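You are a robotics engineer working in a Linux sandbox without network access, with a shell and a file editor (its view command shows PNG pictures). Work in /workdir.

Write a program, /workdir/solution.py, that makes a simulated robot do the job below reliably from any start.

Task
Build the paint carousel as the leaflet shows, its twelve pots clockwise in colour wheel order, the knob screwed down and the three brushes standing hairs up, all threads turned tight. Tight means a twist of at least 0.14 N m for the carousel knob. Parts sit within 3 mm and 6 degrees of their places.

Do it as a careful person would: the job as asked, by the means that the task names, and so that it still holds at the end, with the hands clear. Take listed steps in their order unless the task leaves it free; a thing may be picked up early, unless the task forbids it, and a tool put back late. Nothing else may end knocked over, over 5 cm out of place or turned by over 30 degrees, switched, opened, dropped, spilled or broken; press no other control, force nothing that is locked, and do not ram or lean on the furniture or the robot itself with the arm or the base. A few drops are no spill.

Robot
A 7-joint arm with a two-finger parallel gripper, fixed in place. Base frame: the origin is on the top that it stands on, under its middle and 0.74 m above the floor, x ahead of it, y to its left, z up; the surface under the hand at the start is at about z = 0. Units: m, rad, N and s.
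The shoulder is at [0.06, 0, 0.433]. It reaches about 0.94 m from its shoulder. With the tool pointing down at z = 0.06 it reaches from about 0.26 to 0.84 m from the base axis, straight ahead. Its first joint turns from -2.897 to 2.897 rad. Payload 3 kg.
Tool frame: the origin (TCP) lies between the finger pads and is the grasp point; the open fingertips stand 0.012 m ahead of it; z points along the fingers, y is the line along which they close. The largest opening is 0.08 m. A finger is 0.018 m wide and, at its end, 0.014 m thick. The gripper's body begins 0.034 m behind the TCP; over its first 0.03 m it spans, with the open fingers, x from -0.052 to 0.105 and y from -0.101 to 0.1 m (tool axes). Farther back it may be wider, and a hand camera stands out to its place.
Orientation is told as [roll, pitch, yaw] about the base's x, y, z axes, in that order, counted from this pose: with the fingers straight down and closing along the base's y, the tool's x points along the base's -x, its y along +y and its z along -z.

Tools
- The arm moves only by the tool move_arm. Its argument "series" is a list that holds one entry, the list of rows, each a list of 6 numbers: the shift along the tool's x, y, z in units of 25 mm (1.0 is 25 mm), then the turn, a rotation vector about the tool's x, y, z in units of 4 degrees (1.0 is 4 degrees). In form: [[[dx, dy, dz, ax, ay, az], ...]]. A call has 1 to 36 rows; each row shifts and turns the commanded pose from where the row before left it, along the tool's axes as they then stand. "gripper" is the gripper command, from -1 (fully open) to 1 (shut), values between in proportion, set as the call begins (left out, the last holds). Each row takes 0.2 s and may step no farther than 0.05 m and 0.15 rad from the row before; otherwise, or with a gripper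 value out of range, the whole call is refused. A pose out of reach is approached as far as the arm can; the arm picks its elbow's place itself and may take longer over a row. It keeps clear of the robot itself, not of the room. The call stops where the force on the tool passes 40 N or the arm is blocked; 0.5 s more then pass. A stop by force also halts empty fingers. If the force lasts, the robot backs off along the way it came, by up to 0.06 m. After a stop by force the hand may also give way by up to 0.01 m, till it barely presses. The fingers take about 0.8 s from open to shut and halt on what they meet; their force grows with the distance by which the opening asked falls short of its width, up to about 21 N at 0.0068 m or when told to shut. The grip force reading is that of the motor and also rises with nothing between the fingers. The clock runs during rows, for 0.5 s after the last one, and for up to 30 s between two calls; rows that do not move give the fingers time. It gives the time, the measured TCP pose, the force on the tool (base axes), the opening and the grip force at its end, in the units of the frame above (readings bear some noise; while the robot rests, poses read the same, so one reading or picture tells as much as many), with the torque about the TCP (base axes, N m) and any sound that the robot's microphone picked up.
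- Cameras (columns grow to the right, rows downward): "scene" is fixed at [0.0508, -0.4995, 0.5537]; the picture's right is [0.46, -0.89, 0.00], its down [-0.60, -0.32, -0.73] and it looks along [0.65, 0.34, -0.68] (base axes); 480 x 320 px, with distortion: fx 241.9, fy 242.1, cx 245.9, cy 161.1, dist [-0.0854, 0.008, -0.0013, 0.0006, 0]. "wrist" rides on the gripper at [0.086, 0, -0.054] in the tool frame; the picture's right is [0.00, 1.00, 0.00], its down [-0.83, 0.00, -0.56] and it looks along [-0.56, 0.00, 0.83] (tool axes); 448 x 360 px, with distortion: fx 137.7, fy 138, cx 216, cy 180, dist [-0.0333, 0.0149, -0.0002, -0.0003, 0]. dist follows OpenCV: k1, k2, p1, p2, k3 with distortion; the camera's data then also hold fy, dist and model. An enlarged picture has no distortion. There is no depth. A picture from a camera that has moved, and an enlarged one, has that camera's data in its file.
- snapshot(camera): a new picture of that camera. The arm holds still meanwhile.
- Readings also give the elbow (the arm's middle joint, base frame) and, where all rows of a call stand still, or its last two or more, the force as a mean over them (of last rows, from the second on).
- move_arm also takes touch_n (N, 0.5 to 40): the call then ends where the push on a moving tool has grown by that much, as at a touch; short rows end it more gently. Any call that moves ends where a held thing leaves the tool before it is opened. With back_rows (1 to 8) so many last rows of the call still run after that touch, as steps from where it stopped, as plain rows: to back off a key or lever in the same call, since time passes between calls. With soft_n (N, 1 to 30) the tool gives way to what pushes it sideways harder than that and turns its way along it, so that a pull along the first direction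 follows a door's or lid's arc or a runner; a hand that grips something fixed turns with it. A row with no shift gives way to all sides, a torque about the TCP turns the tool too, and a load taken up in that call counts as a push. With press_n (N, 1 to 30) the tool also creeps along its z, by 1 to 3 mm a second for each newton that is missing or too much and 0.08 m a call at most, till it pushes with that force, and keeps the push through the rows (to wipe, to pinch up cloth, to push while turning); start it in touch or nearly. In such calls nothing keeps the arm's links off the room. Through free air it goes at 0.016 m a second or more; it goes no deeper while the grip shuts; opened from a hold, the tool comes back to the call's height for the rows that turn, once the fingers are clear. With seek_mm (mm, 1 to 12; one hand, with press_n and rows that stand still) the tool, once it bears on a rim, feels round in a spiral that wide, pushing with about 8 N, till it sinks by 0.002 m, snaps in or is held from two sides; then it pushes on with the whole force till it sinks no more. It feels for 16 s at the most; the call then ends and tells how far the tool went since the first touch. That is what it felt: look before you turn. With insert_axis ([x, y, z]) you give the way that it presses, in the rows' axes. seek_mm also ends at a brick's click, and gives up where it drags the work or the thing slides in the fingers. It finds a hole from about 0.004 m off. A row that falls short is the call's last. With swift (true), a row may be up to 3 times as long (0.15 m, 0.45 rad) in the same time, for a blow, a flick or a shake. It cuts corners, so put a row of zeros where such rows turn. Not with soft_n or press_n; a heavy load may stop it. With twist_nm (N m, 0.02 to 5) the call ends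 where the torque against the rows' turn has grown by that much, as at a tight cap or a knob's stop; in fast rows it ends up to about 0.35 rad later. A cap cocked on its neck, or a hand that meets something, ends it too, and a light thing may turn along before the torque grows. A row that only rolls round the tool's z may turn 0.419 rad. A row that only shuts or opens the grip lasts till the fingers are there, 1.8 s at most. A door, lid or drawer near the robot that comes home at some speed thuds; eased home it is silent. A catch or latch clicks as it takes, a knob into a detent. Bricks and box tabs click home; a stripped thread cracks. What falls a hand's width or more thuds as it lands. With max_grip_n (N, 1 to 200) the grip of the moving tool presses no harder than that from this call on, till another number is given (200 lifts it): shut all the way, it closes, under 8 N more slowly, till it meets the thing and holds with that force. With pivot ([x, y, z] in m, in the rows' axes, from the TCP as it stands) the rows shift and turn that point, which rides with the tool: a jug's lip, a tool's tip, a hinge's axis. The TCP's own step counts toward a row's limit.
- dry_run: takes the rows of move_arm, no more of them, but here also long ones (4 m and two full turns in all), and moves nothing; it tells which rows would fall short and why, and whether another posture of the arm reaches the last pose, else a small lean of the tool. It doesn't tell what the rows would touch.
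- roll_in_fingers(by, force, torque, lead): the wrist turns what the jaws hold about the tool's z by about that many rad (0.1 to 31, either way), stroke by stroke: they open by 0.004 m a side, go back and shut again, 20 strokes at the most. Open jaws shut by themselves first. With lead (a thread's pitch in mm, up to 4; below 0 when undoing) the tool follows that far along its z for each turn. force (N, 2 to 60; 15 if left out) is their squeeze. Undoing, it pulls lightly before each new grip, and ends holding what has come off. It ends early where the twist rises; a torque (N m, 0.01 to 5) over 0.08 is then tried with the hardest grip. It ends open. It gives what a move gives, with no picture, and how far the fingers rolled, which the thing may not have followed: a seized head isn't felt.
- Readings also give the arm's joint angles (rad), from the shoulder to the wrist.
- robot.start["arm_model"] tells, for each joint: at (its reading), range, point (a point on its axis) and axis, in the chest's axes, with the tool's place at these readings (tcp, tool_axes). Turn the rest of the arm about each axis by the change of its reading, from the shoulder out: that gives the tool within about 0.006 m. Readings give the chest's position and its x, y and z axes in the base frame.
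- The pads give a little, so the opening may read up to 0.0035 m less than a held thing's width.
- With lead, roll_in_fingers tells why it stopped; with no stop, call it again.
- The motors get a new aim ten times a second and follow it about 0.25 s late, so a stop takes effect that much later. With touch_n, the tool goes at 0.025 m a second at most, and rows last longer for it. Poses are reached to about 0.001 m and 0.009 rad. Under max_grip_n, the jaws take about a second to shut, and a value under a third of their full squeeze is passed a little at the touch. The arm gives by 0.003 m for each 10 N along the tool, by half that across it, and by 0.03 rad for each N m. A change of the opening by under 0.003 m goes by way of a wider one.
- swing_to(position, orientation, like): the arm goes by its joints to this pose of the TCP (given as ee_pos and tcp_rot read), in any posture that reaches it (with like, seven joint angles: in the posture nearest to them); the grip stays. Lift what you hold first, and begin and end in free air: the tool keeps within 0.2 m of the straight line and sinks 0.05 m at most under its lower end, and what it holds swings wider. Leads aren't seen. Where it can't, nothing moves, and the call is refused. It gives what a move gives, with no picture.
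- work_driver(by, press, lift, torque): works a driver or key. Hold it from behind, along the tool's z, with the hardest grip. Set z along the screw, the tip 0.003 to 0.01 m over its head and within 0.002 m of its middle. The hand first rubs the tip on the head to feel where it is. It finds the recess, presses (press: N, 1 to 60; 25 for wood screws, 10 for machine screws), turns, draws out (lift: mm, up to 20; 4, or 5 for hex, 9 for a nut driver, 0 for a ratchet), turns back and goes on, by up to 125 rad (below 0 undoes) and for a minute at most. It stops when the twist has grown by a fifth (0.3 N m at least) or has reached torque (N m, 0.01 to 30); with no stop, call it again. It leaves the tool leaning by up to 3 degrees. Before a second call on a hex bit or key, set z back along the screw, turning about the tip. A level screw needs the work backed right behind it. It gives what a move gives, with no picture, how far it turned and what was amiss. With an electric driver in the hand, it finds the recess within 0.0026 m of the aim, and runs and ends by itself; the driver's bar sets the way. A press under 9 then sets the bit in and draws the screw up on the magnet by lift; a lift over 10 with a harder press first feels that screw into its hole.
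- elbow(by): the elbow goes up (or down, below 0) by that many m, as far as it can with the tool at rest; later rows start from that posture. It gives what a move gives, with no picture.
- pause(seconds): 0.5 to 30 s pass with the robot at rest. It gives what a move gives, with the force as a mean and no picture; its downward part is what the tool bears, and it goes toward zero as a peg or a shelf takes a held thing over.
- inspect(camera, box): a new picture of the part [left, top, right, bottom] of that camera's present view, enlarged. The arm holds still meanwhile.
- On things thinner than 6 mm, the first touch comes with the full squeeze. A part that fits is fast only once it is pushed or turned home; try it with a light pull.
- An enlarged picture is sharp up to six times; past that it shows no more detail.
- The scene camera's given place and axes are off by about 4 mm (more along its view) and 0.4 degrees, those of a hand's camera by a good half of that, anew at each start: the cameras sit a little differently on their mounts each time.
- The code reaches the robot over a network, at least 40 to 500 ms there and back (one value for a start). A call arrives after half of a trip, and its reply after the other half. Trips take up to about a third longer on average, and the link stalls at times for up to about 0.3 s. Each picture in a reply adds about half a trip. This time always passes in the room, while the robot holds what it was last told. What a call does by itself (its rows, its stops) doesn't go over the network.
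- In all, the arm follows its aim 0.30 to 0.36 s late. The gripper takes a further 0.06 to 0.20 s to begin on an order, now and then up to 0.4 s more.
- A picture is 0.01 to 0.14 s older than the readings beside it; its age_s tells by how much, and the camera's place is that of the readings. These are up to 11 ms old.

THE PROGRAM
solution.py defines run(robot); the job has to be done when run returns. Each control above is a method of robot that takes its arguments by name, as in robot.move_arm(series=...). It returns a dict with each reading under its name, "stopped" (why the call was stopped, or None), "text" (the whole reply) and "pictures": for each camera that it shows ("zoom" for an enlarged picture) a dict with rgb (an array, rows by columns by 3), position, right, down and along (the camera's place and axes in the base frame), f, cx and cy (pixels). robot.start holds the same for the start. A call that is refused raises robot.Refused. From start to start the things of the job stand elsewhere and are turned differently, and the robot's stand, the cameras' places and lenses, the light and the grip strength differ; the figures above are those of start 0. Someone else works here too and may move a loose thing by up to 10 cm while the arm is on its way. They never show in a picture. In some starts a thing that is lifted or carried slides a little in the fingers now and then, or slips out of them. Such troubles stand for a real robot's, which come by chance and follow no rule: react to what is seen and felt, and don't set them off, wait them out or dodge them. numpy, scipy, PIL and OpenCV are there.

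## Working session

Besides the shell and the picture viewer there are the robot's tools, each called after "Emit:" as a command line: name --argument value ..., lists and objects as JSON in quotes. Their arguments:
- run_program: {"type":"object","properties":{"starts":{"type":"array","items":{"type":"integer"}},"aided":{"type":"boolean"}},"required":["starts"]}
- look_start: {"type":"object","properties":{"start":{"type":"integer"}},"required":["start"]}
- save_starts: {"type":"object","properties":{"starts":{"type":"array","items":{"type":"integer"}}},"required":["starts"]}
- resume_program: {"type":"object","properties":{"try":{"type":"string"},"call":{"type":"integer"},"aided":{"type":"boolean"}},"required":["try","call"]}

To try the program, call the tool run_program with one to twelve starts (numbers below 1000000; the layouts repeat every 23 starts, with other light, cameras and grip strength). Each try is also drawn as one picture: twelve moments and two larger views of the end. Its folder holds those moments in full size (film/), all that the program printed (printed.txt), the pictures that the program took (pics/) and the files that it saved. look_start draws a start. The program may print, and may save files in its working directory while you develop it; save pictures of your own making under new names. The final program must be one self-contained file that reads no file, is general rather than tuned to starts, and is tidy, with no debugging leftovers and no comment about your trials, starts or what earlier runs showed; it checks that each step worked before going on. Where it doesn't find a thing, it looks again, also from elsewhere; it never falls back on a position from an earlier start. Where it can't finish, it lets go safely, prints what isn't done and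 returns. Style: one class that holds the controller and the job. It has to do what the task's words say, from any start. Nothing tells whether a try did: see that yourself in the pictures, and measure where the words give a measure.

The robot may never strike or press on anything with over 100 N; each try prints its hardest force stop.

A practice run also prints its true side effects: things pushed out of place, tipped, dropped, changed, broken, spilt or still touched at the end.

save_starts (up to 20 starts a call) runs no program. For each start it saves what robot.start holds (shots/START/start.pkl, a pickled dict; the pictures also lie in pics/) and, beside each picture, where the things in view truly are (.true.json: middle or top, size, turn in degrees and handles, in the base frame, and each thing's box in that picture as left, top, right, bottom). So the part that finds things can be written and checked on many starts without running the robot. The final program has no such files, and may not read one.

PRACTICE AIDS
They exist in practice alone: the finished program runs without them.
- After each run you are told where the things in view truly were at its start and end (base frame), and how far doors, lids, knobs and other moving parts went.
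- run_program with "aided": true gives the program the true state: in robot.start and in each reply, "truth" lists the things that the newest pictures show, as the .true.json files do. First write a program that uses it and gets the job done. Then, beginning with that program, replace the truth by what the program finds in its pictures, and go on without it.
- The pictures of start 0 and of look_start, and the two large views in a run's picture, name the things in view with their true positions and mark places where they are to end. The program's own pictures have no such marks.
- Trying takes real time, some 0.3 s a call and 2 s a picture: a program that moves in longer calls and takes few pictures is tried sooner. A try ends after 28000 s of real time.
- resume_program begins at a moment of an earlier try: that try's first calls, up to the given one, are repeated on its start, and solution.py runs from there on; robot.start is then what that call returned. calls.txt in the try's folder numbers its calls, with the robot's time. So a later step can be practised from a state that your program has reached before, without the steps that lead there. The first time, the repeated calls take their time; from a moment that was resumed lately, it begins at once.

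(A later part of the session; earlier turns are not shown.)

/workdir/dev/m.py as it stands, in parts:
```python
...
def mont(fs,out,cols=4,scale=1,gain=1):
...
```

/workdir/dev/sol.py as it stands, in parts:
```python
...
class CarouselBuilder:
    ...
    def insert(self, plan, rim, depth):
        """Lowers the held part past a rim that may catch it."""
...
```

```bash
cd /workdir; L=runs/047_start220/log.txt; sed -n '2428,2470p' $L | cut -c1-200; L=runs/047_start222/log.txt; n=$(grep -a -n "step knob" $L | head -1 | cut -d: -f1); sed -n "$n,\$p" $L | cut -c1-190 | grep -av "snap\|fit fit_part\|fit search" | head -150; grep -n MAX_TRIES src/10*
```

```text
            > locate [view] [lime@[-0.1764  0.4795] z0.0000 t1.57 f1.20 s0.88]
              fit fit_part [ 0.      0.     -0.      0.     -0.     -0.0016] support 0.94
            < locate lime@[-0.1764  0.4795] z0.0000 t1.57 f1.20 s0.94  
          #857 move_arm t=1556 rows=2 {} [-0.1708, 0.4942, 0.0842] F [-0.6, 0.2, 0.2] T [-0.01, 0.02, -0.02] w 0.046 0.0  
          #858 move_arm t=1557 rows=2 {} [-0.1715, 0.4935, 0.0835] F [-0.7, 0.1, 0.5] T [0.0, -0.01, 0.01] w 0.046 0.1  
          #859 move_arm t=1560 rows=8 {touch_n:4.0000} [-0.171, 0.4932, 0.0206] F [0.4, -1.7, -0.1] T [-0.01, 0.02, 0.02] w 0.046 0.1  
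          #860 move_arm t=1562 rows=3 {gripper:1.0000} [-0.171, 0.4933, 0.0208] F [-0.18, 0.03, 0.07] T [0.01, 0.02, 0.0] w 0.0329 38.2  
          > learn_hold True
            #861 inspect [160, 193, 272, 284]
            fit search_hold [ 0.0037 -0.0001  0.0392  1.0178] support 0.45
            fit search_hold [ 0.0037 -0.0002  0.0391  1.0178] support 0.45
            fit search_hold [ 0.0037 -0.0002  0.0423  1.0178] support 0.40
            fit search_hold [ 0.0037 -0.0002  0.0391  1.0178] support 0.45
            fit search_hold [ 0.0037 -0.0002  0.0392  1.0178] support 0.45
          < learn_hold  hold([0.0037 0.     0.0378] 1.018) 
          #862 move_arm t=1564 rows=3 {} [-0.171, 0.4929, 0.0293] F [-0.3, -0.4, -0.5] T [0.03, 0.02, 0.01] w 0.0329 38.1  
          #863 move_arm t=1566 rows=4 {} [-0.1707, 0.4931, 0.0891] F [-0.5, 0.1, -0.3] T [-0.01, 0.03, 0.0] w 0.0329 38.1  
        < take True  cpu 1.9
        > put_down [6]
          > bring fn
            > travel [-0.1694  0.4826  0.1058  0.78    1.0178]
            ! travel RuntimeError('there is no clear way for the arm')
          ! bring RuntimeError('there is no clear way for the arm')
        ! put_down RuntimeError('there is no clear way for the arm')
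      ! move_aside RuntimeError('there is no clear way for the arm')
    ! mount RuntimeError('there is no clear way for the arm')
  ! step RuntimeError('there is no clear way for the arm')
  > recover
    > put_down [6]
      > bring fn
        > travel [-0.1691  0.5023  0.1058  0.6772  1.0178]
        ! travel RuntimeError('there is no clear way for the arm')
      ! bring RuntimeError('there is no clear way for the arm')
    ! put_down RuntimeError('there is no clear way for the arm')
  ! recover RuntimeError('there is no clear way for the arm')
  > recover
    > put_down [6]
      > bring fn
        > travel [-0.1691  0.5023  0.1058  0.6772  1.0178]
        ! travel RuntimeError('there is no clear way for the arm')
      ! bring RuntimeError('there is no clear way for the arm')
    ! put_down RuntimeError('there is no clear way for the arm')
  ! recover RuntimeError('there is no clear way for the arm')
  > step knob loose
    > mount knob
      > place_for knob
      < place_for [[0.3503 0.3898],0.1360,0.1470]  
      > take knob fn
        > plan_move knob [14] fn
        < plan_move plan([ 0.1757  0.3834  0.0155 -0.3983  0.    ] cost 0.55 z 0.000 tilt 0.00 n1/1)  cpu 2.5
        #558 move_arm t=984 rows=3 {gripper:0.0000} [0.3296, 0.3622, 0.2461] F [0.21, 0.14, -0.09] T [0.0, -0.03, 0.01] w 0.0405 0.1  
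        > travel [ 0.1757  0.3834  0.08   -0.3983  0.    ]
          #559 move_arm t=987 rows=14 {} [0.1767, 0.3842, 0.0857] F [-1.1, 0.4, 0.2] T [0.02, 0.03, 0.01] w 0.0405 0.0  
          > swing [ 0.1757  0.3834  0.087  -0.3983  0.    ] [1.278  0.4794 0.     2.6335 0.     0.0286 1.6762]
            #560 swing_to t=989 rows=  [0.1758, 0.3834, 0.0871] F [0.3, 0.5, 0.6] T [0.02, -0.01, -0.01] w 0.0405 0.1  
            #561 pause t=990 rows= {seconds:0.5000} [0.1758, 0.3834, 0.087] F [0.27, -0.04, -0.16] T [0.01, 0.02, 0.01] w 0.0405 0.1  
          < swing True  
          #562 move_arm t=991 rows=2 {} [0.1747, 0.3837, 0.0802] F [-0.3, 0.1, -0.3] T [-0.02, 0.03, 0.01] w 0.0405 0.1  
        > follow_moves
          #563 inspect [0, 0, 448, 360]
          > find_parts [view] [knob] [[-0.204   0.1174],[0.396  0.7174]] 0.6000
          < find_parts {knob:[0.174  0.3834]}  
        < follow_moves False  
        > measure_part knob
          #564 inspect [179, 153, 254, 213]
          > locate [view] [knob]
          < locate knob@[0.1764 0.3832] z0.0000 t0.00 f0.74 s0.97  
          > locate [view] [knob@[0.1764 0.3832] z0.0000 t0.00 f0.74 s0.97]
          < locate knob@[0.1764 0.3832] z0.0000 t0.00 f0.11 s0.95  
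        #565 move_arm t=993 rows=2 {} [0.1774, 0.3825, 0.0802] F [0.9, 0.0, 0.6] T [0.02, -0.03, -0.01] w 0.0405 0.1  
        #566 move_arm t=994 rows=2 {} [0.1765, 0.3842, 0.0794] F [0.0, 0.4, -0.1] T [0.03, -0.03, 0.0] w 0.0405 0.0  
        #567 move_arm t=998 rows=8 {touch_n:4.0000} [0.1756, 0.3834, 0.0161] F [0.5, 1.0, 0.7] T [-0.01, 0.0, -0.01] w 0.0405 0.0  
        #568 move_arm t=999 rows=2 {} [0.1764, 0.383, 0.0157] F [0.1, 0.1, -0.3] T [-0.01, -0.03, -0.02] w 0.0405 0.1  
        #569 move_arm t=1001 rows=3 {gripper:1.0000} [0.1764, 0.383, 0.0159] F [-0.1, 0.11, 0.13] T [0.0, -0.03, -0.01] w 0.0226 36.9  
        > learn_hold True
          #570 inspect [173, 202, 259, 271]
        < learn_hold  hold([0.0008 0.0001 0.0159] -0.002) 
        #571 move_arm t=1003 rows=3 {} [0.1768, 0.3839, 0.0224] F [-0.4, -0.6, 0.0] T [0.0, -0.01, -0.02] w 0.0226 36.4  
        #572 move_arm t=1004 rows=4 {} [0.1769, 0.3819, 0.0828] F [-0.8, 0.2, -0.2] T [0.02, -0.02, -0.01] w 0.0 26.1 STOP stopped in row 4: the held thing left the tool; the commande {'stop
      ! take RuntimeError('the knob slipped out of the fingers')
    ! mount RuntimeError('the knob slipped out of the fingers')
  ! step RuntimeError('the knob slipped out of the fingers')
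  > recover
    #573 move_arm t=1006 rows=2 {} [0.1764, 0.3832, 0.0839] F [-0.5, 0.4, -0.8] T [0.0, 0.0, -0.02] w 0.0 26.4  
    > measure_post
      > look_down [0.3503 0.3898] 0.3000
        > travel [ 0.3928  0.3443  0.2198 -0.8193  0.35  ] [[[[ 0.1764  0.3832  0.0992 -0.401  -0.002 ]
 [ 0.1764  0.3832  0.1145 -0.401  -0.002 ]],arr(11, 5),[[ 0.3928  0.3443  0.2198 -0.8193  0.35  ]]],[0.7406 0.2044 0.004  2.4303 0.6413 0.6088 1.0138]]
          #574 move_arm t=1007 rows=3 {} [0.1765, 0.3824, 0.1128] F [-0.5, 0.1, 0.5] T [0.0, 0.01, -0.01] w 0.0 26.3  
          #575 move_arm t=1010 rows=12 {} [0.3936, 0.346, 0.2208] F [-0.3, -1.2, 0.0] T [-0.02, -0.03, 0.0] w 0.0 25.8  
          #576 move_arm t=1012 rows=2 {} [0.3932, 0.3443, 0.2194] F [0.3, -0.6, 0.8] T [-0.02, 0.02, 0.02] w 0.0 25.6  
      > follow_moves
        #577 inspect [0, 0, 448, 360]
        > find_parts [view] [] [[0.052 0.09 ],[0.652 0.69 ]] 0.6000
        < find_parts {}  
      < follow_moves False  
      #578 inspect [163, 102, 270, 188]
      fit sight_post [0.3512 0.39  ] support 0.78
    < measure_post  [0.3512 0.39  ] 
    > read_wheel
      > look_down [0.3512 0.39  ] 0.3000
        > travel [ 0.4036  0.3564  0.2198 -0.5706  0.35  ] [[[[ 0.3932  0.3443  0.2194 -0.8156  0.354 ]],arr(3, 5),[[ 0.4036  0.3564  0.2198 -0.5706  0.35  ]]],[0.7287 0.2619 0.0038 2.327  0
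          #579 move_arm t=1014 rows=4 {} [0.4025, 0.356, 0.2193] F [-0.4, -0.5, -0.1] T [-0.02, 0.0, 0.0] w 0.0 26.2  
      #580 inspect [113, 63, 319, 228]
      fit read_wheel [0.351  0.3912 6.1713] support 0.66
    < read_wheel  p0 [0.4504 0.3801] centre [0.351  0.3912] 
  > step knob lost
    > find knob
      > look_down [0.1769 0.3819] 0.3300 0.3500 0.0000 None
        > travel [ 0.2376  0.3679  0.2498 -0.2262  0.35  ] [[[[ 0.4025  0.356   0.2193 -0.5737  0.349 ]],arr(8, 5),[[ 0.2376  0.3679  0.2498 -0.2262  0.35  ]]],[ 1.0355 -0.0089 -0.0001  2.60
          #581 move_arm t=1017 rows=9 {} [0.2388, 0.3687, 0.2501] F [0.3, -0.3, -0.4] T [0.04, 0.02, 0.0] w 0.0 25.9  
      #582 inspect [0, 0, 448, 360]
      #583 inspect [121, 68, 309, 220]
      > blobs [view,view] knob 0.0119 [[-0.12  -0.256],[0.716 1.008]]
      < blobs [11]  
      > examine knob [0.1796 0.393 ]
        > look_down [0.1796 0.393 ] 0.1672 0.3500 0
          > travel [0.1977 0.4526 0.087  1.2754 0.35  ] [[[[ 0.2388  0.3687  0.2501 -0.231   0.345 ]],arr(14, 5),[[0.1977 0.4526 0.1008 1.2754 0.35  ]
 [0.1977 0.4526 0.087  1.2754 0.35  ]]],[1.2757 0.5474 0.     2.1913 0.0001 0.7528 0.0001]]
            #584 move_arm t=1021 rows=15 {} [0.1946, 0.4521, 0.1151] F [0.8, 0.1, 0.0] T [0.02, 0.01, -0.02] w 0.0 26.2  
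            #585 move_arm t=1022 rows=3 {} [0.1984, 0.4523, 0.0872] F [0.3, -0.3, 0.0] T [0.0, 0.01, 0.0] w 0.0 25.7  
        #586 inspect [173, 111, 259, 180]
        > blobs [view] knob 0.0101 [[0.1425 0.3559],[0.2167 0.4302]] 0.0010
        < blobs [rec]  
        > look_down [0.18   0.3925] 0.1672 0 0.1100
          > travel [ 0.1567  0.3979  0.1132 -0.226   0.    ] [[[[0.1984 0.4523 0.0895 1.2726 0.349 ]],arr(14, 5),[[ 0.1567  0.3979  0.1132 -0.226   0.    ]]],[1.3328 0.3954 0.     2.638  0. 
            #587 move_arm t=1024 rows=2 {} [0.1981, 0.4522, 0.0895] F [-0.2, -0.9, -0.3] T [0.0, -0.02, 0.0] w 0.0 25.9  
            #588 move_arm t=1028 rows=15 {} [0.1578, 0.398, 0.1132] F [1.0, 0.0, 0.7] T [0.02, -0.02, 0.0] w 0.0 26.3  
        #589 inspect [178, 152, 253, 212]
        > locate [view,view] [26] 0.0120 True
        < locate knob@[0.1792 0.3927] z0.0000 t1.39 f-2.99 s0.41  
      < examine True  
  > step knob loose
    > mount knob
      > place_for knob
      < place_for [[0.3512 0.39  ],0.1360,0.1470]  
      > take knob fn
        > plan_move knob [14] fn
      < take False  
      > move_aside knob
        > take knob fn
          > plan_move knob [14] fn
          < plan_move plan([0.1739 0.3919 0.0174 3.2954 0.45  ] cost 0.99 z 0.000 tilt 1.39 n1/1)  cpu 2.3
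          #590 move_arm t=1033 rows=3 {gripper:0.0000} [0.1578, 0.3979, 0.1131] F [-0.01, -0.16, 0.0] T [0.02, 0.0, 0.0] w 0.0397 0.0  
          > travel [0.1739 0.3919 0.0829 3.2954 0.45  ]
            #591 move_arm t=1041 rows=34 {} [0.1737, 0.3922, 0.09] F [-0.1, 0.5, -0.1] T [-0.01, 0.04, -0.01] w 0.0397 0.1  
            #592 move_arm t=1042 rows=2 {} [0.1735, 0.392, 0.0828] F [0.1, 0.6, -0.2] T [0.01, -0.02, -0.02] w 0.0397 0.1  
          > follow_moves
            #593 inspect [0, 0, 448, 360]
            > find_parts [view] [] [[-0.0735  0.1006],[0.5265 0.7006]] 0.6000
            < find_parts {}  
          < follow_moves False  
          > measure_part knob
            #594 inspect [179, 173, 254, 233]
            > locate [view] [knob]
            < locate knob@[0.1792 0.3921] z0.0000 t1.39 f-2.96 s0.45  
            > look_down [0.1792 0.3927] 0.1960 0.2000 0.0600
              > travel [0.1657 0.3909 0.1259 3.2762 0.2   ] [[[[0.1735 0.392  0.09   3.2961 0.456 ]],arr(3, 5),[[0.1657 0.3909 0.1259 3.2762 0.2   ]]],[ 1.2266  0.3581 -0.0187  2.5967 -1.082
                #595 move_arm t=1044 rows=2 {} [0.1737, 0.3918, 0.0898] F [1.0, -0.8, -0.7] T [-0.02, 0.03, 0.0] w 0.0397 0.1  
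                #596 move_arm t=1046 rows=4 {} [0.1666, 0.3908, 0.1264] F [0.3, 0.1, -0.6] T [-0.05, 0.0, 0.0] w 0.0397 0.1  
            #597 inspect [178, 140, 253, 200]
            > locate [view] [knob]
            < locate knob@[0.1813 0.3927] z0.0000 t1.39 f-3.00 s0.45  
            > locate [view] [knob@[0.1813 0.3927] z0.0000 t1.39 f-3.00 s0.45]
          > travel [0.1761 0.392  0.0829 3.2847 0.45  ]
            #598 move_arm t=1048 rows=4 {} [0.1759, 0.3926, 0.0899] F [0.9, 0.2, 0.0] T [0.05, 0.02, -0.01] w 0.0397 0.1  
            #599 move_arm t=1049 rows=2 {} [0.1753, 0.3915, 0.0825] F [-1.0, 0.5, -0.1] T [0.01, -0.02, -0.02] w 0.0397 0.1  
          #600 move_arm t=1050 rows=2 {} [0.1756, 0.3926, 0.0824] F [0.2, 0.2, 0.9] T [0.01, 0.02, -0.02] w 0.0397 0.0  
          #601 move_arm t=1051 rows=2 {} [0.177, 0.391, 0.0832] F [-0.2, 0.8, -1.1] T [-0.02, 0.06, -0.01] w 0.0397 0.0  
          #602 move_arm t=1055 rows=8 {touch_n:4.0000} [0.1762, 0.3927, 0.0175] F [-0.1, 0.0, 0.1] T [0.0, -0.02, -0.03] w 0.0397 0.0  
          #603 move_arm t=1057 rows=3 {gripper:1.0000} [0.1762, 0.3927, 0.0176] F [0.11, -0.09, 0.38] T [0.03, -0.01, -0.01] w 0.0248 36.7  
          > learn_hold True
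            #604 inspect [174, 201, 258, 269]
          < learn_hold  hold([-0.0008 -0.      0.0161] -0.938) 
          #605 move_arm t=1058 rows=3 {} [0.1767, 0.3921, 0.0255] F [0.4, 0.1, 0.2] T [0.01, -0.03, -0.01] w 0.0248 36.7  
          #606 move_arm t=1060 rows=4 {} [0.1749, 0.3923, 0.085] F [0.2, 0.8, -0.1] T [0.0, -0.01, -0.02] w 0.0248 37.1  
        < take True  cpu 2.6
        > put_down [6]
          > bring fn
            > travel [ 0.0998  0.3827  0.0858  4.576  -0.588 ]
              #607 move_arm t=1062 rows=2 {} [0.175, 0.3924, 0.0919] F [0.6, 0.4, 0.3] T [-0.01, 0.01, -0.01] w 0.0248 37.2  
              #608 move_arm t=1066 rows=17 {} [0.1001, 0.3826, 0.0943] F [0.0, -0.5, -0.9] T [-0.02, 0.01, -0.01] w 0.0248 37.6  
              > swing [ 0.0998  0.3827  0.0928  4.576  -0.588 ] [ 1.4618  0.5563  0.0003  2.2939  0.0197  0.8793 -3.1311]
                #609 swing_to t=1068 rows=  [0.0996, 0.3829, 0.0926] F [-0.4, -0.3, 0.1] T [-0.02, 0.03, 0.01] w 0.0248 37.7  
                #610 pause t=1069 rows= {seconds:0.5000} [0.0997, 0.3827, 0.0924] F [-0.19, -0.11, -0.49] T [-0.01, -0.01, -0.01] w 0.0248 37.2  
              < swing True  
              #611 move_arm t=1070 rows=2 {} [0.1006, 0.3824, 0.0861] F [-0.1, 0.3, -0.9] T [-0.02, 0.04, 0.02] w 0.0248 37.0  
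            > measure_hold
              #612 inspect [172, 201, 260, 272]
              fit measure_hold [-0.001  -0.      0.0161 -0.938 ] support 0.89
            < measure_hold False hold([-0.0008 -0.      0.0161] -0.938) 
          < bring plan([ 0.0998  0.3827  0.0218  4.576  -0.588 ] cost 5.18 z 0.004 tilt 0.35 n1/1)  
          > lower 0.0040 False
96:MAX_TRIES = 12
```

View /workdir/runs/047_start222/film.png

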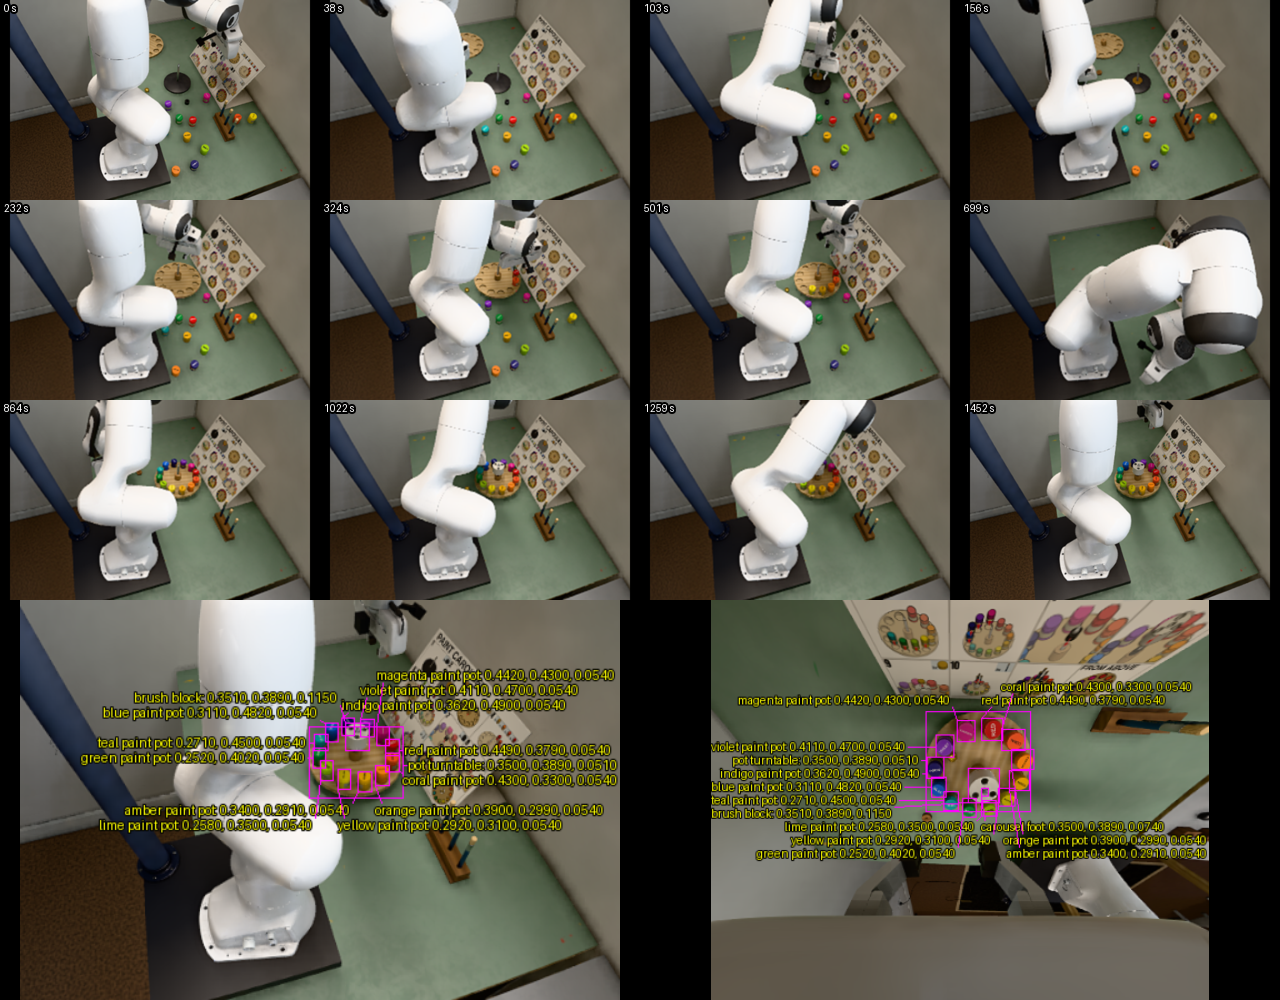

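```bash
cd /workdir; L=runs/047_start222/log.txt; n=$(grep -a -n "#612 inspect" $L | head -1 | cut -d: -f1); sed -n "$n,\$p" $L | cut -c1-170 | grep -a "step \|locate\|examine\|plan_move\|plan_tight\|bring\|sits\|gripper\|hold\|! \|fetch" | grep -av "> locate\|> plan\|fit " | head -110; ls runs/047_start222/ | grep "^f0[56]" | tr '\n' ' '; grep -n "knob" src/10_head.py src/20_geometry.py
```

```text
            < measure_hold False hold([-0.0008 -0.      0.0161] -0.938) 
          < bring plan([ 0.0998  0.3827  0.0218  4.576  -0.588 ] cost 5.18 z 0.004 tilt 0.35 n1/1)  
            #614 move_arm t=1076 rows=3 {gripper:0.0000} [0.1004, 0.3828, 0.0229] F [-0.16, -0.09, -0.02] T [0.01, 0.01, 0.0] w 0.0397 0.1  
          > sits knob [0.1   0.384] 0.0000 0.0080
            < locate knob@[0.0967 0.3797] z0.0000 t0.00 f-3.10 s0.40  
          < sits True  
  < step   cpu 3.7
  > step knob loose
        < plan_move plan([0.1    0.384  0.0155 4.489  0.    ] cost 0.00 z 0.000 tilt 0.00 n1/1)  
        #620 move_arm t=1084 rows=3 {gripper:0.0000} [0.1079, 0.417, 0.122] F [0.05, 0.22, -0.05] T [0.04, 0.01, -0.02] w 0.0397 0.0  
          < locate knob@[0.0964 0.3804] z0.0000 t0.00 f-0.57 s0.58  
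          < locate knob@[0.0966 0.3803] z0.0000 t0.00 f-0.89 s0.56  
        #628 move_arm t=1096 rows=3 {gripper:1.0000} [0.0965, 0.3803, 0.0152] F [0.09, -0.21, -0.09] T [0.02, 0.02, -0.01] w 0.0237 37.1  
        > learn_hold True
        < learn_hold  hold([-0.0022  0.0002  0.0152] 0.002) 
      > bring fn
        > measure_hold
        < measure_hold False hold([-0.0026  0.0002  0.0154] 0.002) 
      < bring plan([0.3529 0.3915 0.1542 3.9514 0.002 ] cost 1.26 z 0.139 tilt 0.00 n1/1)  
        > measure_hold
        < measure_hold False hold([-0.0025  0.0002  0.0154] 0.002) 
        > measure_hold
        < measure_hold False hold([-0.0029  0.0002  0.0156] 0.002) 
        > measure_hold
        < measure_hold True hold([-0.0007  0.0001  0.0156] 0.002) 
        > measure_hold
        < measure_hold True hold([-0.0013  0.      0.016 ] 0.002) 
        > measure_hold
        < measure_hold True hold([-0.0005  0.0001  0.0154] 0.002) 
        > measure_hold
        < measure_hold True hold([-0.0014 -0.0001  0.016 ] 0.002) 
        > measure_hold
        < measure_hold False hold([-0.0009 -0.      0.0156] 0.002) 
        > measure_hold
        < measure_hold True hold([-0.0017  0.      0.0165] 0.002) 
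      #658 move_arm t=1147 rows=3 {gripper:0.0000} [0.3519, 0.3916, 0.1614] F [0.2, 0.15, -0.25] T [0.01, 0.06, 0.01] w 0.0397 0.1  {'heard': 'thud'} heard: thud
        #662 move_arm t=1155 rows=3 {gripper:0.0000} [0.3506, 0.3908, 0.1615] F [-0.12, 0.02, 0.15] T [0.0, 0.0, -0.01] w 0.04 0.1  
        #667 move_arm t=1168 rows=3 {gripper:1.0000} [0.3503, 0.3901, 0.1511] F [-2.27, 0.04, 0.7] T [-0.07, 0.02, 0.06] w 0.0073 36.5  
        #668 move_arm t=1170 rows=3 {gripper:0.0000} [0.3514, 0.3898, 0.1512] F [-0.38, 0.24, 0.07] T [-0.02, -0.01, 0.02] w 0.0402 0.1  
      ! tighten RuntimeError('the jaws missed the knob')
    ! mount RuntimeError('the jaws missed the knob')
  ! step RuntimeError('the jaws missed the knob')
  > step knob lost
      > examine knob [0.2744 0.4863]
      < examine False  
      > examine knob [0.4422 0.4617]
      < examine False  
      > examine knob [0.238 0.435]
      < examine False  
      > examine knob [0.236  0.3725]
      < examine False  
      > examine knob [0.3822 0.3187]
      < examine False  
      > examine knob [0.4629 0.406 ]
        < locate knob@[0.4651 0.3931] z0.0310 t1.57 f1.58 s0.38  
      < examine True  cpu 1.5
  < step   cpu 3.5
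  > step knob loose
        > fetch knob [6]
        < fetch False  
      ! move_aside RuntimeError('the hand cannot get at the knob')
    ! mount RuntimeError('the hand cannot get at the knob')
  ! step RuntimeError('the hand cannot get at the knob')
  > step knob lost
      > examine knob [0.4479 0.4045]
        < locate   cpu 1.5
      < examine False  cpu 1.7
      > examine knob [0.436  0.4722]
      < examine False  
      > examine knob [0.3773 0.5156]
      < examine False  
      > examine knob [0.5576 0.4984]
      < examine False  
      > examine knob [0.4147 0.2909]
        < locate knob@[0.423  0.3022] z0.0310 t1.57 f-2.38 s0.36  
      < examine True  cpu 1.6
  < step   cpu 6.7
  > step knob loose
        > fetch knob [6]
        < fetch False  
      ! move_aside RuntimeError('the hand cannot get at the knob')
    ! mount RuntimeError('the hand cannot get at the knob')
  ! step RuntimeError('the hand cannot get at the knob')
  > step knob lost
      > examine knob [0.4618 0.3549]
      < examine False  
      > examine knob [0.4894 0.1052]
      < examine False  
      > examine knob [0.4706 0.4293]
      < examine False  cpu 1.6
      > examine knob [0.4254 0.3946]
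        < locate knob@[0.4588 0.4112] z0.0400 t1.57 f-1.29 s0.37  
      < examine True  cpu 1.5
  < step   cpu 5.6
  > step knob loose
        > fetch knob [6]
        < fetch False  
      ! move_aside RuntimeError('the hand cannot get at the knob')
    ! mount RuntimeError('the hand cannot get at the knob')
  ! step RuntimeError('the hand cannot get at the knob')
  > step knob lost
      > examine knob [0.3786 0.5135]
      < examine False  
      > examine knob [0.523  0.2909]
      < examine False  
      > examine knob [0.5598 0.494 ]
      < examine False  
      > examine knob [0.6076 0.5329]
      < examine False  
      > examine knob [0.4485 0.3374]
f0500_sight_post.jpg f0505_fit_part.jpg f0511_search_hold.jpg f0516_measure_hold.jpg f0519_measure_hold.jpg f0527_fit_part.jpg f0534_fit_part.jpg f0539_search_hold.jpg f0545_measure_hold.jpg f0548_measure_hold.jpg f0557_fit_part.jpg f0564_fit_part.jpg f0570_search_hold.jpg f0578_sight_post.jpg f0580_read_wheel.jpg f0594_fit_part.jpg f0597_fit_part.jpg f0604_search_hold.jpg f0612_measure_hold.jpg f0619_fit_part.jpg f0624_fit_part.jpg f0629_search_hold.jpg f0634_measure_hold.jpg f0634_search_hold.jpg f0637_measure_hold.jpg f0637_search_hold.jpg f0639_measure_hold.jpg f0639_search_hold.jpg f0643_measure_hold.jpg f0643_search_hold.jpg f0646_measure_hold.jpg f0646_search_hold.jpg f0649_measure_hold.jpg f0649_search_hold.jpg f0652_measure_hold.jpg f0652_search_hold.jpg f0655_measure_hold.jpg f0655_search_hold.jpg f0657_measure_hold.jpg f0657_search_hold.jpg f0672_sight_post.jpg f0674_read_wheel.jpg src/10_head.py:62:    "knob": shape([(.0072, 0), (.0072, .0044)],
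src/10_head.py:80:SEATS = {"washer": .022, "turntable": .027, "sleeve": .075, "block": .095, "knob": .136}
```

```bash
cd /workdir; python - <<'E'
import sys; sys.path.insert(0,'dev')
from off import *
import glob
R='runs/047_start222/'
fs=[R+n for n in 'f0564_fit_part.jpg f0570_search_hold.jpg f0594_fit_part.jpg f0597_fit_part.jpg f0604_search_hold.jpg f0612_measure_hold.jpg f0619_fit_part.jpg f0624_fit_part.jpg f0629_search_hold.jpg f0634_measure_hold.jpg f0643_measure_hold.jpg f0657_measure_hold.jpg'.split()]
mont(fs,'/workdir/view/m.png',4,1.0)
E
sed -n 40,100p src/10_head.py; ls runs/047_start222/pics | sed -n '100,135p' | tr '\n' ' '
```

```text
    return Record(pieces=pieces, solids=solids, radius=max(solids)[0], height=solids[-1][2],
                  marks=marks, bands=bands, rest=rest, printed=printed, **more)


SHAPES = {
    "foot": shape([(.075, 0), (.075, .014)], [(.045, .014), (.02, .022)], [(.005, .022), (.005, .147)],
                  marks=[(.003, .147), (.005, .134)], face=(.075, .012), colour=((175, 420), (0, .7), (0, 85))),
    "washer": shape([(.0258, 0), (.0258, .005)], marks=[(.0062, .005)], rest=.012,
                    face=(.026, .005), colour=((37, 54), (.4, 1), (90, 400)),
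                    grip=(.026, .0065), free=.016, leans=LEANING),
    "turntable": shape([(.126, 0), (.126, .013)], [(.018, .013), (.018, .048)],
                       marks=[(.018, .048), (.0057, .048)],
                       face=(.126, .013), colour=((30, 56), (.25, .65), (85, 400)),
                       grip=(.018, .036), free=.006, leans=LEANING),
    "pot": shape([(.0138, 0), (.0164, .0023), (.0166, .0345)], [(.0171, .0345), (.0171, .0439), (.0161, .046)],
                 printed=True, face=(.017, .046), colour=None, grip=(.017, .038), free=.008, leans=UPRIGHT),
    "sleeve": shape([(.0119, 0), (.0119, .0195), (.0115, .02)],
                    face=(.012, .02), colour=((0, 360), (0, .6), (0, 60)),
                    grip=(.012, .016), free=.008, leans=LEANING),
    "block": shape([(.02887, 0), (.02887, .04)], printed=True,
                   face=(.029, .04), colour=((0, 360), (0, .2), (140, 400)),
                   grip=(.029, .03), free=.008, leans=LEANING),
    "knob": shape([(.0072, 0), (.0072, .0044)],
                  [(.0119, .0044), (.0119, .015), (.0096, .0179), (.0047, .0202)], marks=[(.0072, 0)],
                  face=(.012, .015), colour=((38, 58), (.55, 1), (60, 400)),
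                  grip=(.012, .0155), free=.008, leans=UPRIGHT),
    "brush": shape([(.0025, 0), (.0042, .0025), (.0048, .006), (.0053, .065), (.005, .1038)],
                   [(.0052, .1038), (.0052, .131)], [(.0051, .131), (.0063, .147), (.0055, .1495), (.004, .15)],
                   bands=[(.0052, .1038), (.0052, .131)], rest=.005,
                   face=(.006, .15), colour=((28, 55), (.2, .65), (85, 400)),
                   grip=(.0052, .121), free=.04, leans=(-.72, -.55, -.85, -.45, -.35, -.25, 0, .25, .45, -1.0)),
}
HANDLE = Record(length=.1038, colour=((190, 220), (.5, 1), (25, 200)))
RACK = Record(half=(.072, .026), top=.035, pitch=.048, colour=((8, 40), (.35, 1), (25, 135)))
PEG = Record(radius=.016, top=.019, face=(.016, .012))
LEAFLET = Record(width=.424, run=.15, top=.268, depth=.19, thick=.006, prop=.12)
POST = Record(top=.147, shoulder=.134, lead_mm=1.25, tight=.14)
POCKETS = Record(ring=.1, radius=.0174, rim=.04, floor=.031)
BRUSH_HOLES = Record(ring=.0195, radius=.0068, rim=.135, floor=.1, pivot=.02)
# Height of each part's underside on the finished post.
SEATS = {"washer": .022, "turntable": .027, "sleeve": .075, "block": .095, "knob": .136}

# ---------------------------------------------------------------- the robot

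TOOL_DOWN = np.diag([-1., 1., -1.])
CAMERA = np.array([.086, 0, -.054])
CAMERA_AXES = np.array([[0, 1, 0], [-.8267, 0, -.5625], [-.5625, 0, .8267]])
WAIST = np.array([.06, 0.])
STAND = Record(low=(-.195, -.128, .072), high=(.147, .217, .101))
STAND_COLUMNS = [(.06, 0, .09, .1, .55), (-.02, 0, .1, .1, .2), (-.16, .17, .04, .1, 1.2),
                 (0, .03, .11, 0, .1)]
# Balls that cover the forearm: back from the wrist, aside along its axis, radius.
FOREARM = [(0, -.015, .052), (0, .03, .054), (0, .08, .054), (.06, .09, .04), (.11, .08, .038),
           (.16, .05, .05), (.21, .01, .062), (.29, 0, .07)]
JAW_SPAN = .08
MIN_GAP = .003
MAX_TRIES = 12
161_zoom.png 163_zoom.json 163_zoom.png 169_zoom.json 169_zoom.png 170_zoom.json 170_zoom.png 173_zoom.json 173_zoom.png 180_zoom.json 180_zoom.png 183_zoom.json 183_zoom.png 191_zoom.json 191_zoom.png 196_zoom.json 196_zoom.png 197_zoom.json 197_zoom.png 203_zoom.json 203_zoom.png 210_zoom.json 210_zoom.png 213_zoom.json 213_zoom.png 222_zoom.json 222_zoom.png 230_zoom.json 230_zoom.png 231_zoom.json 231_zoom.png 240_zoom.json 240_zoom.png 251_zoom.json 251_zoom.png 254_zoom.json 
```

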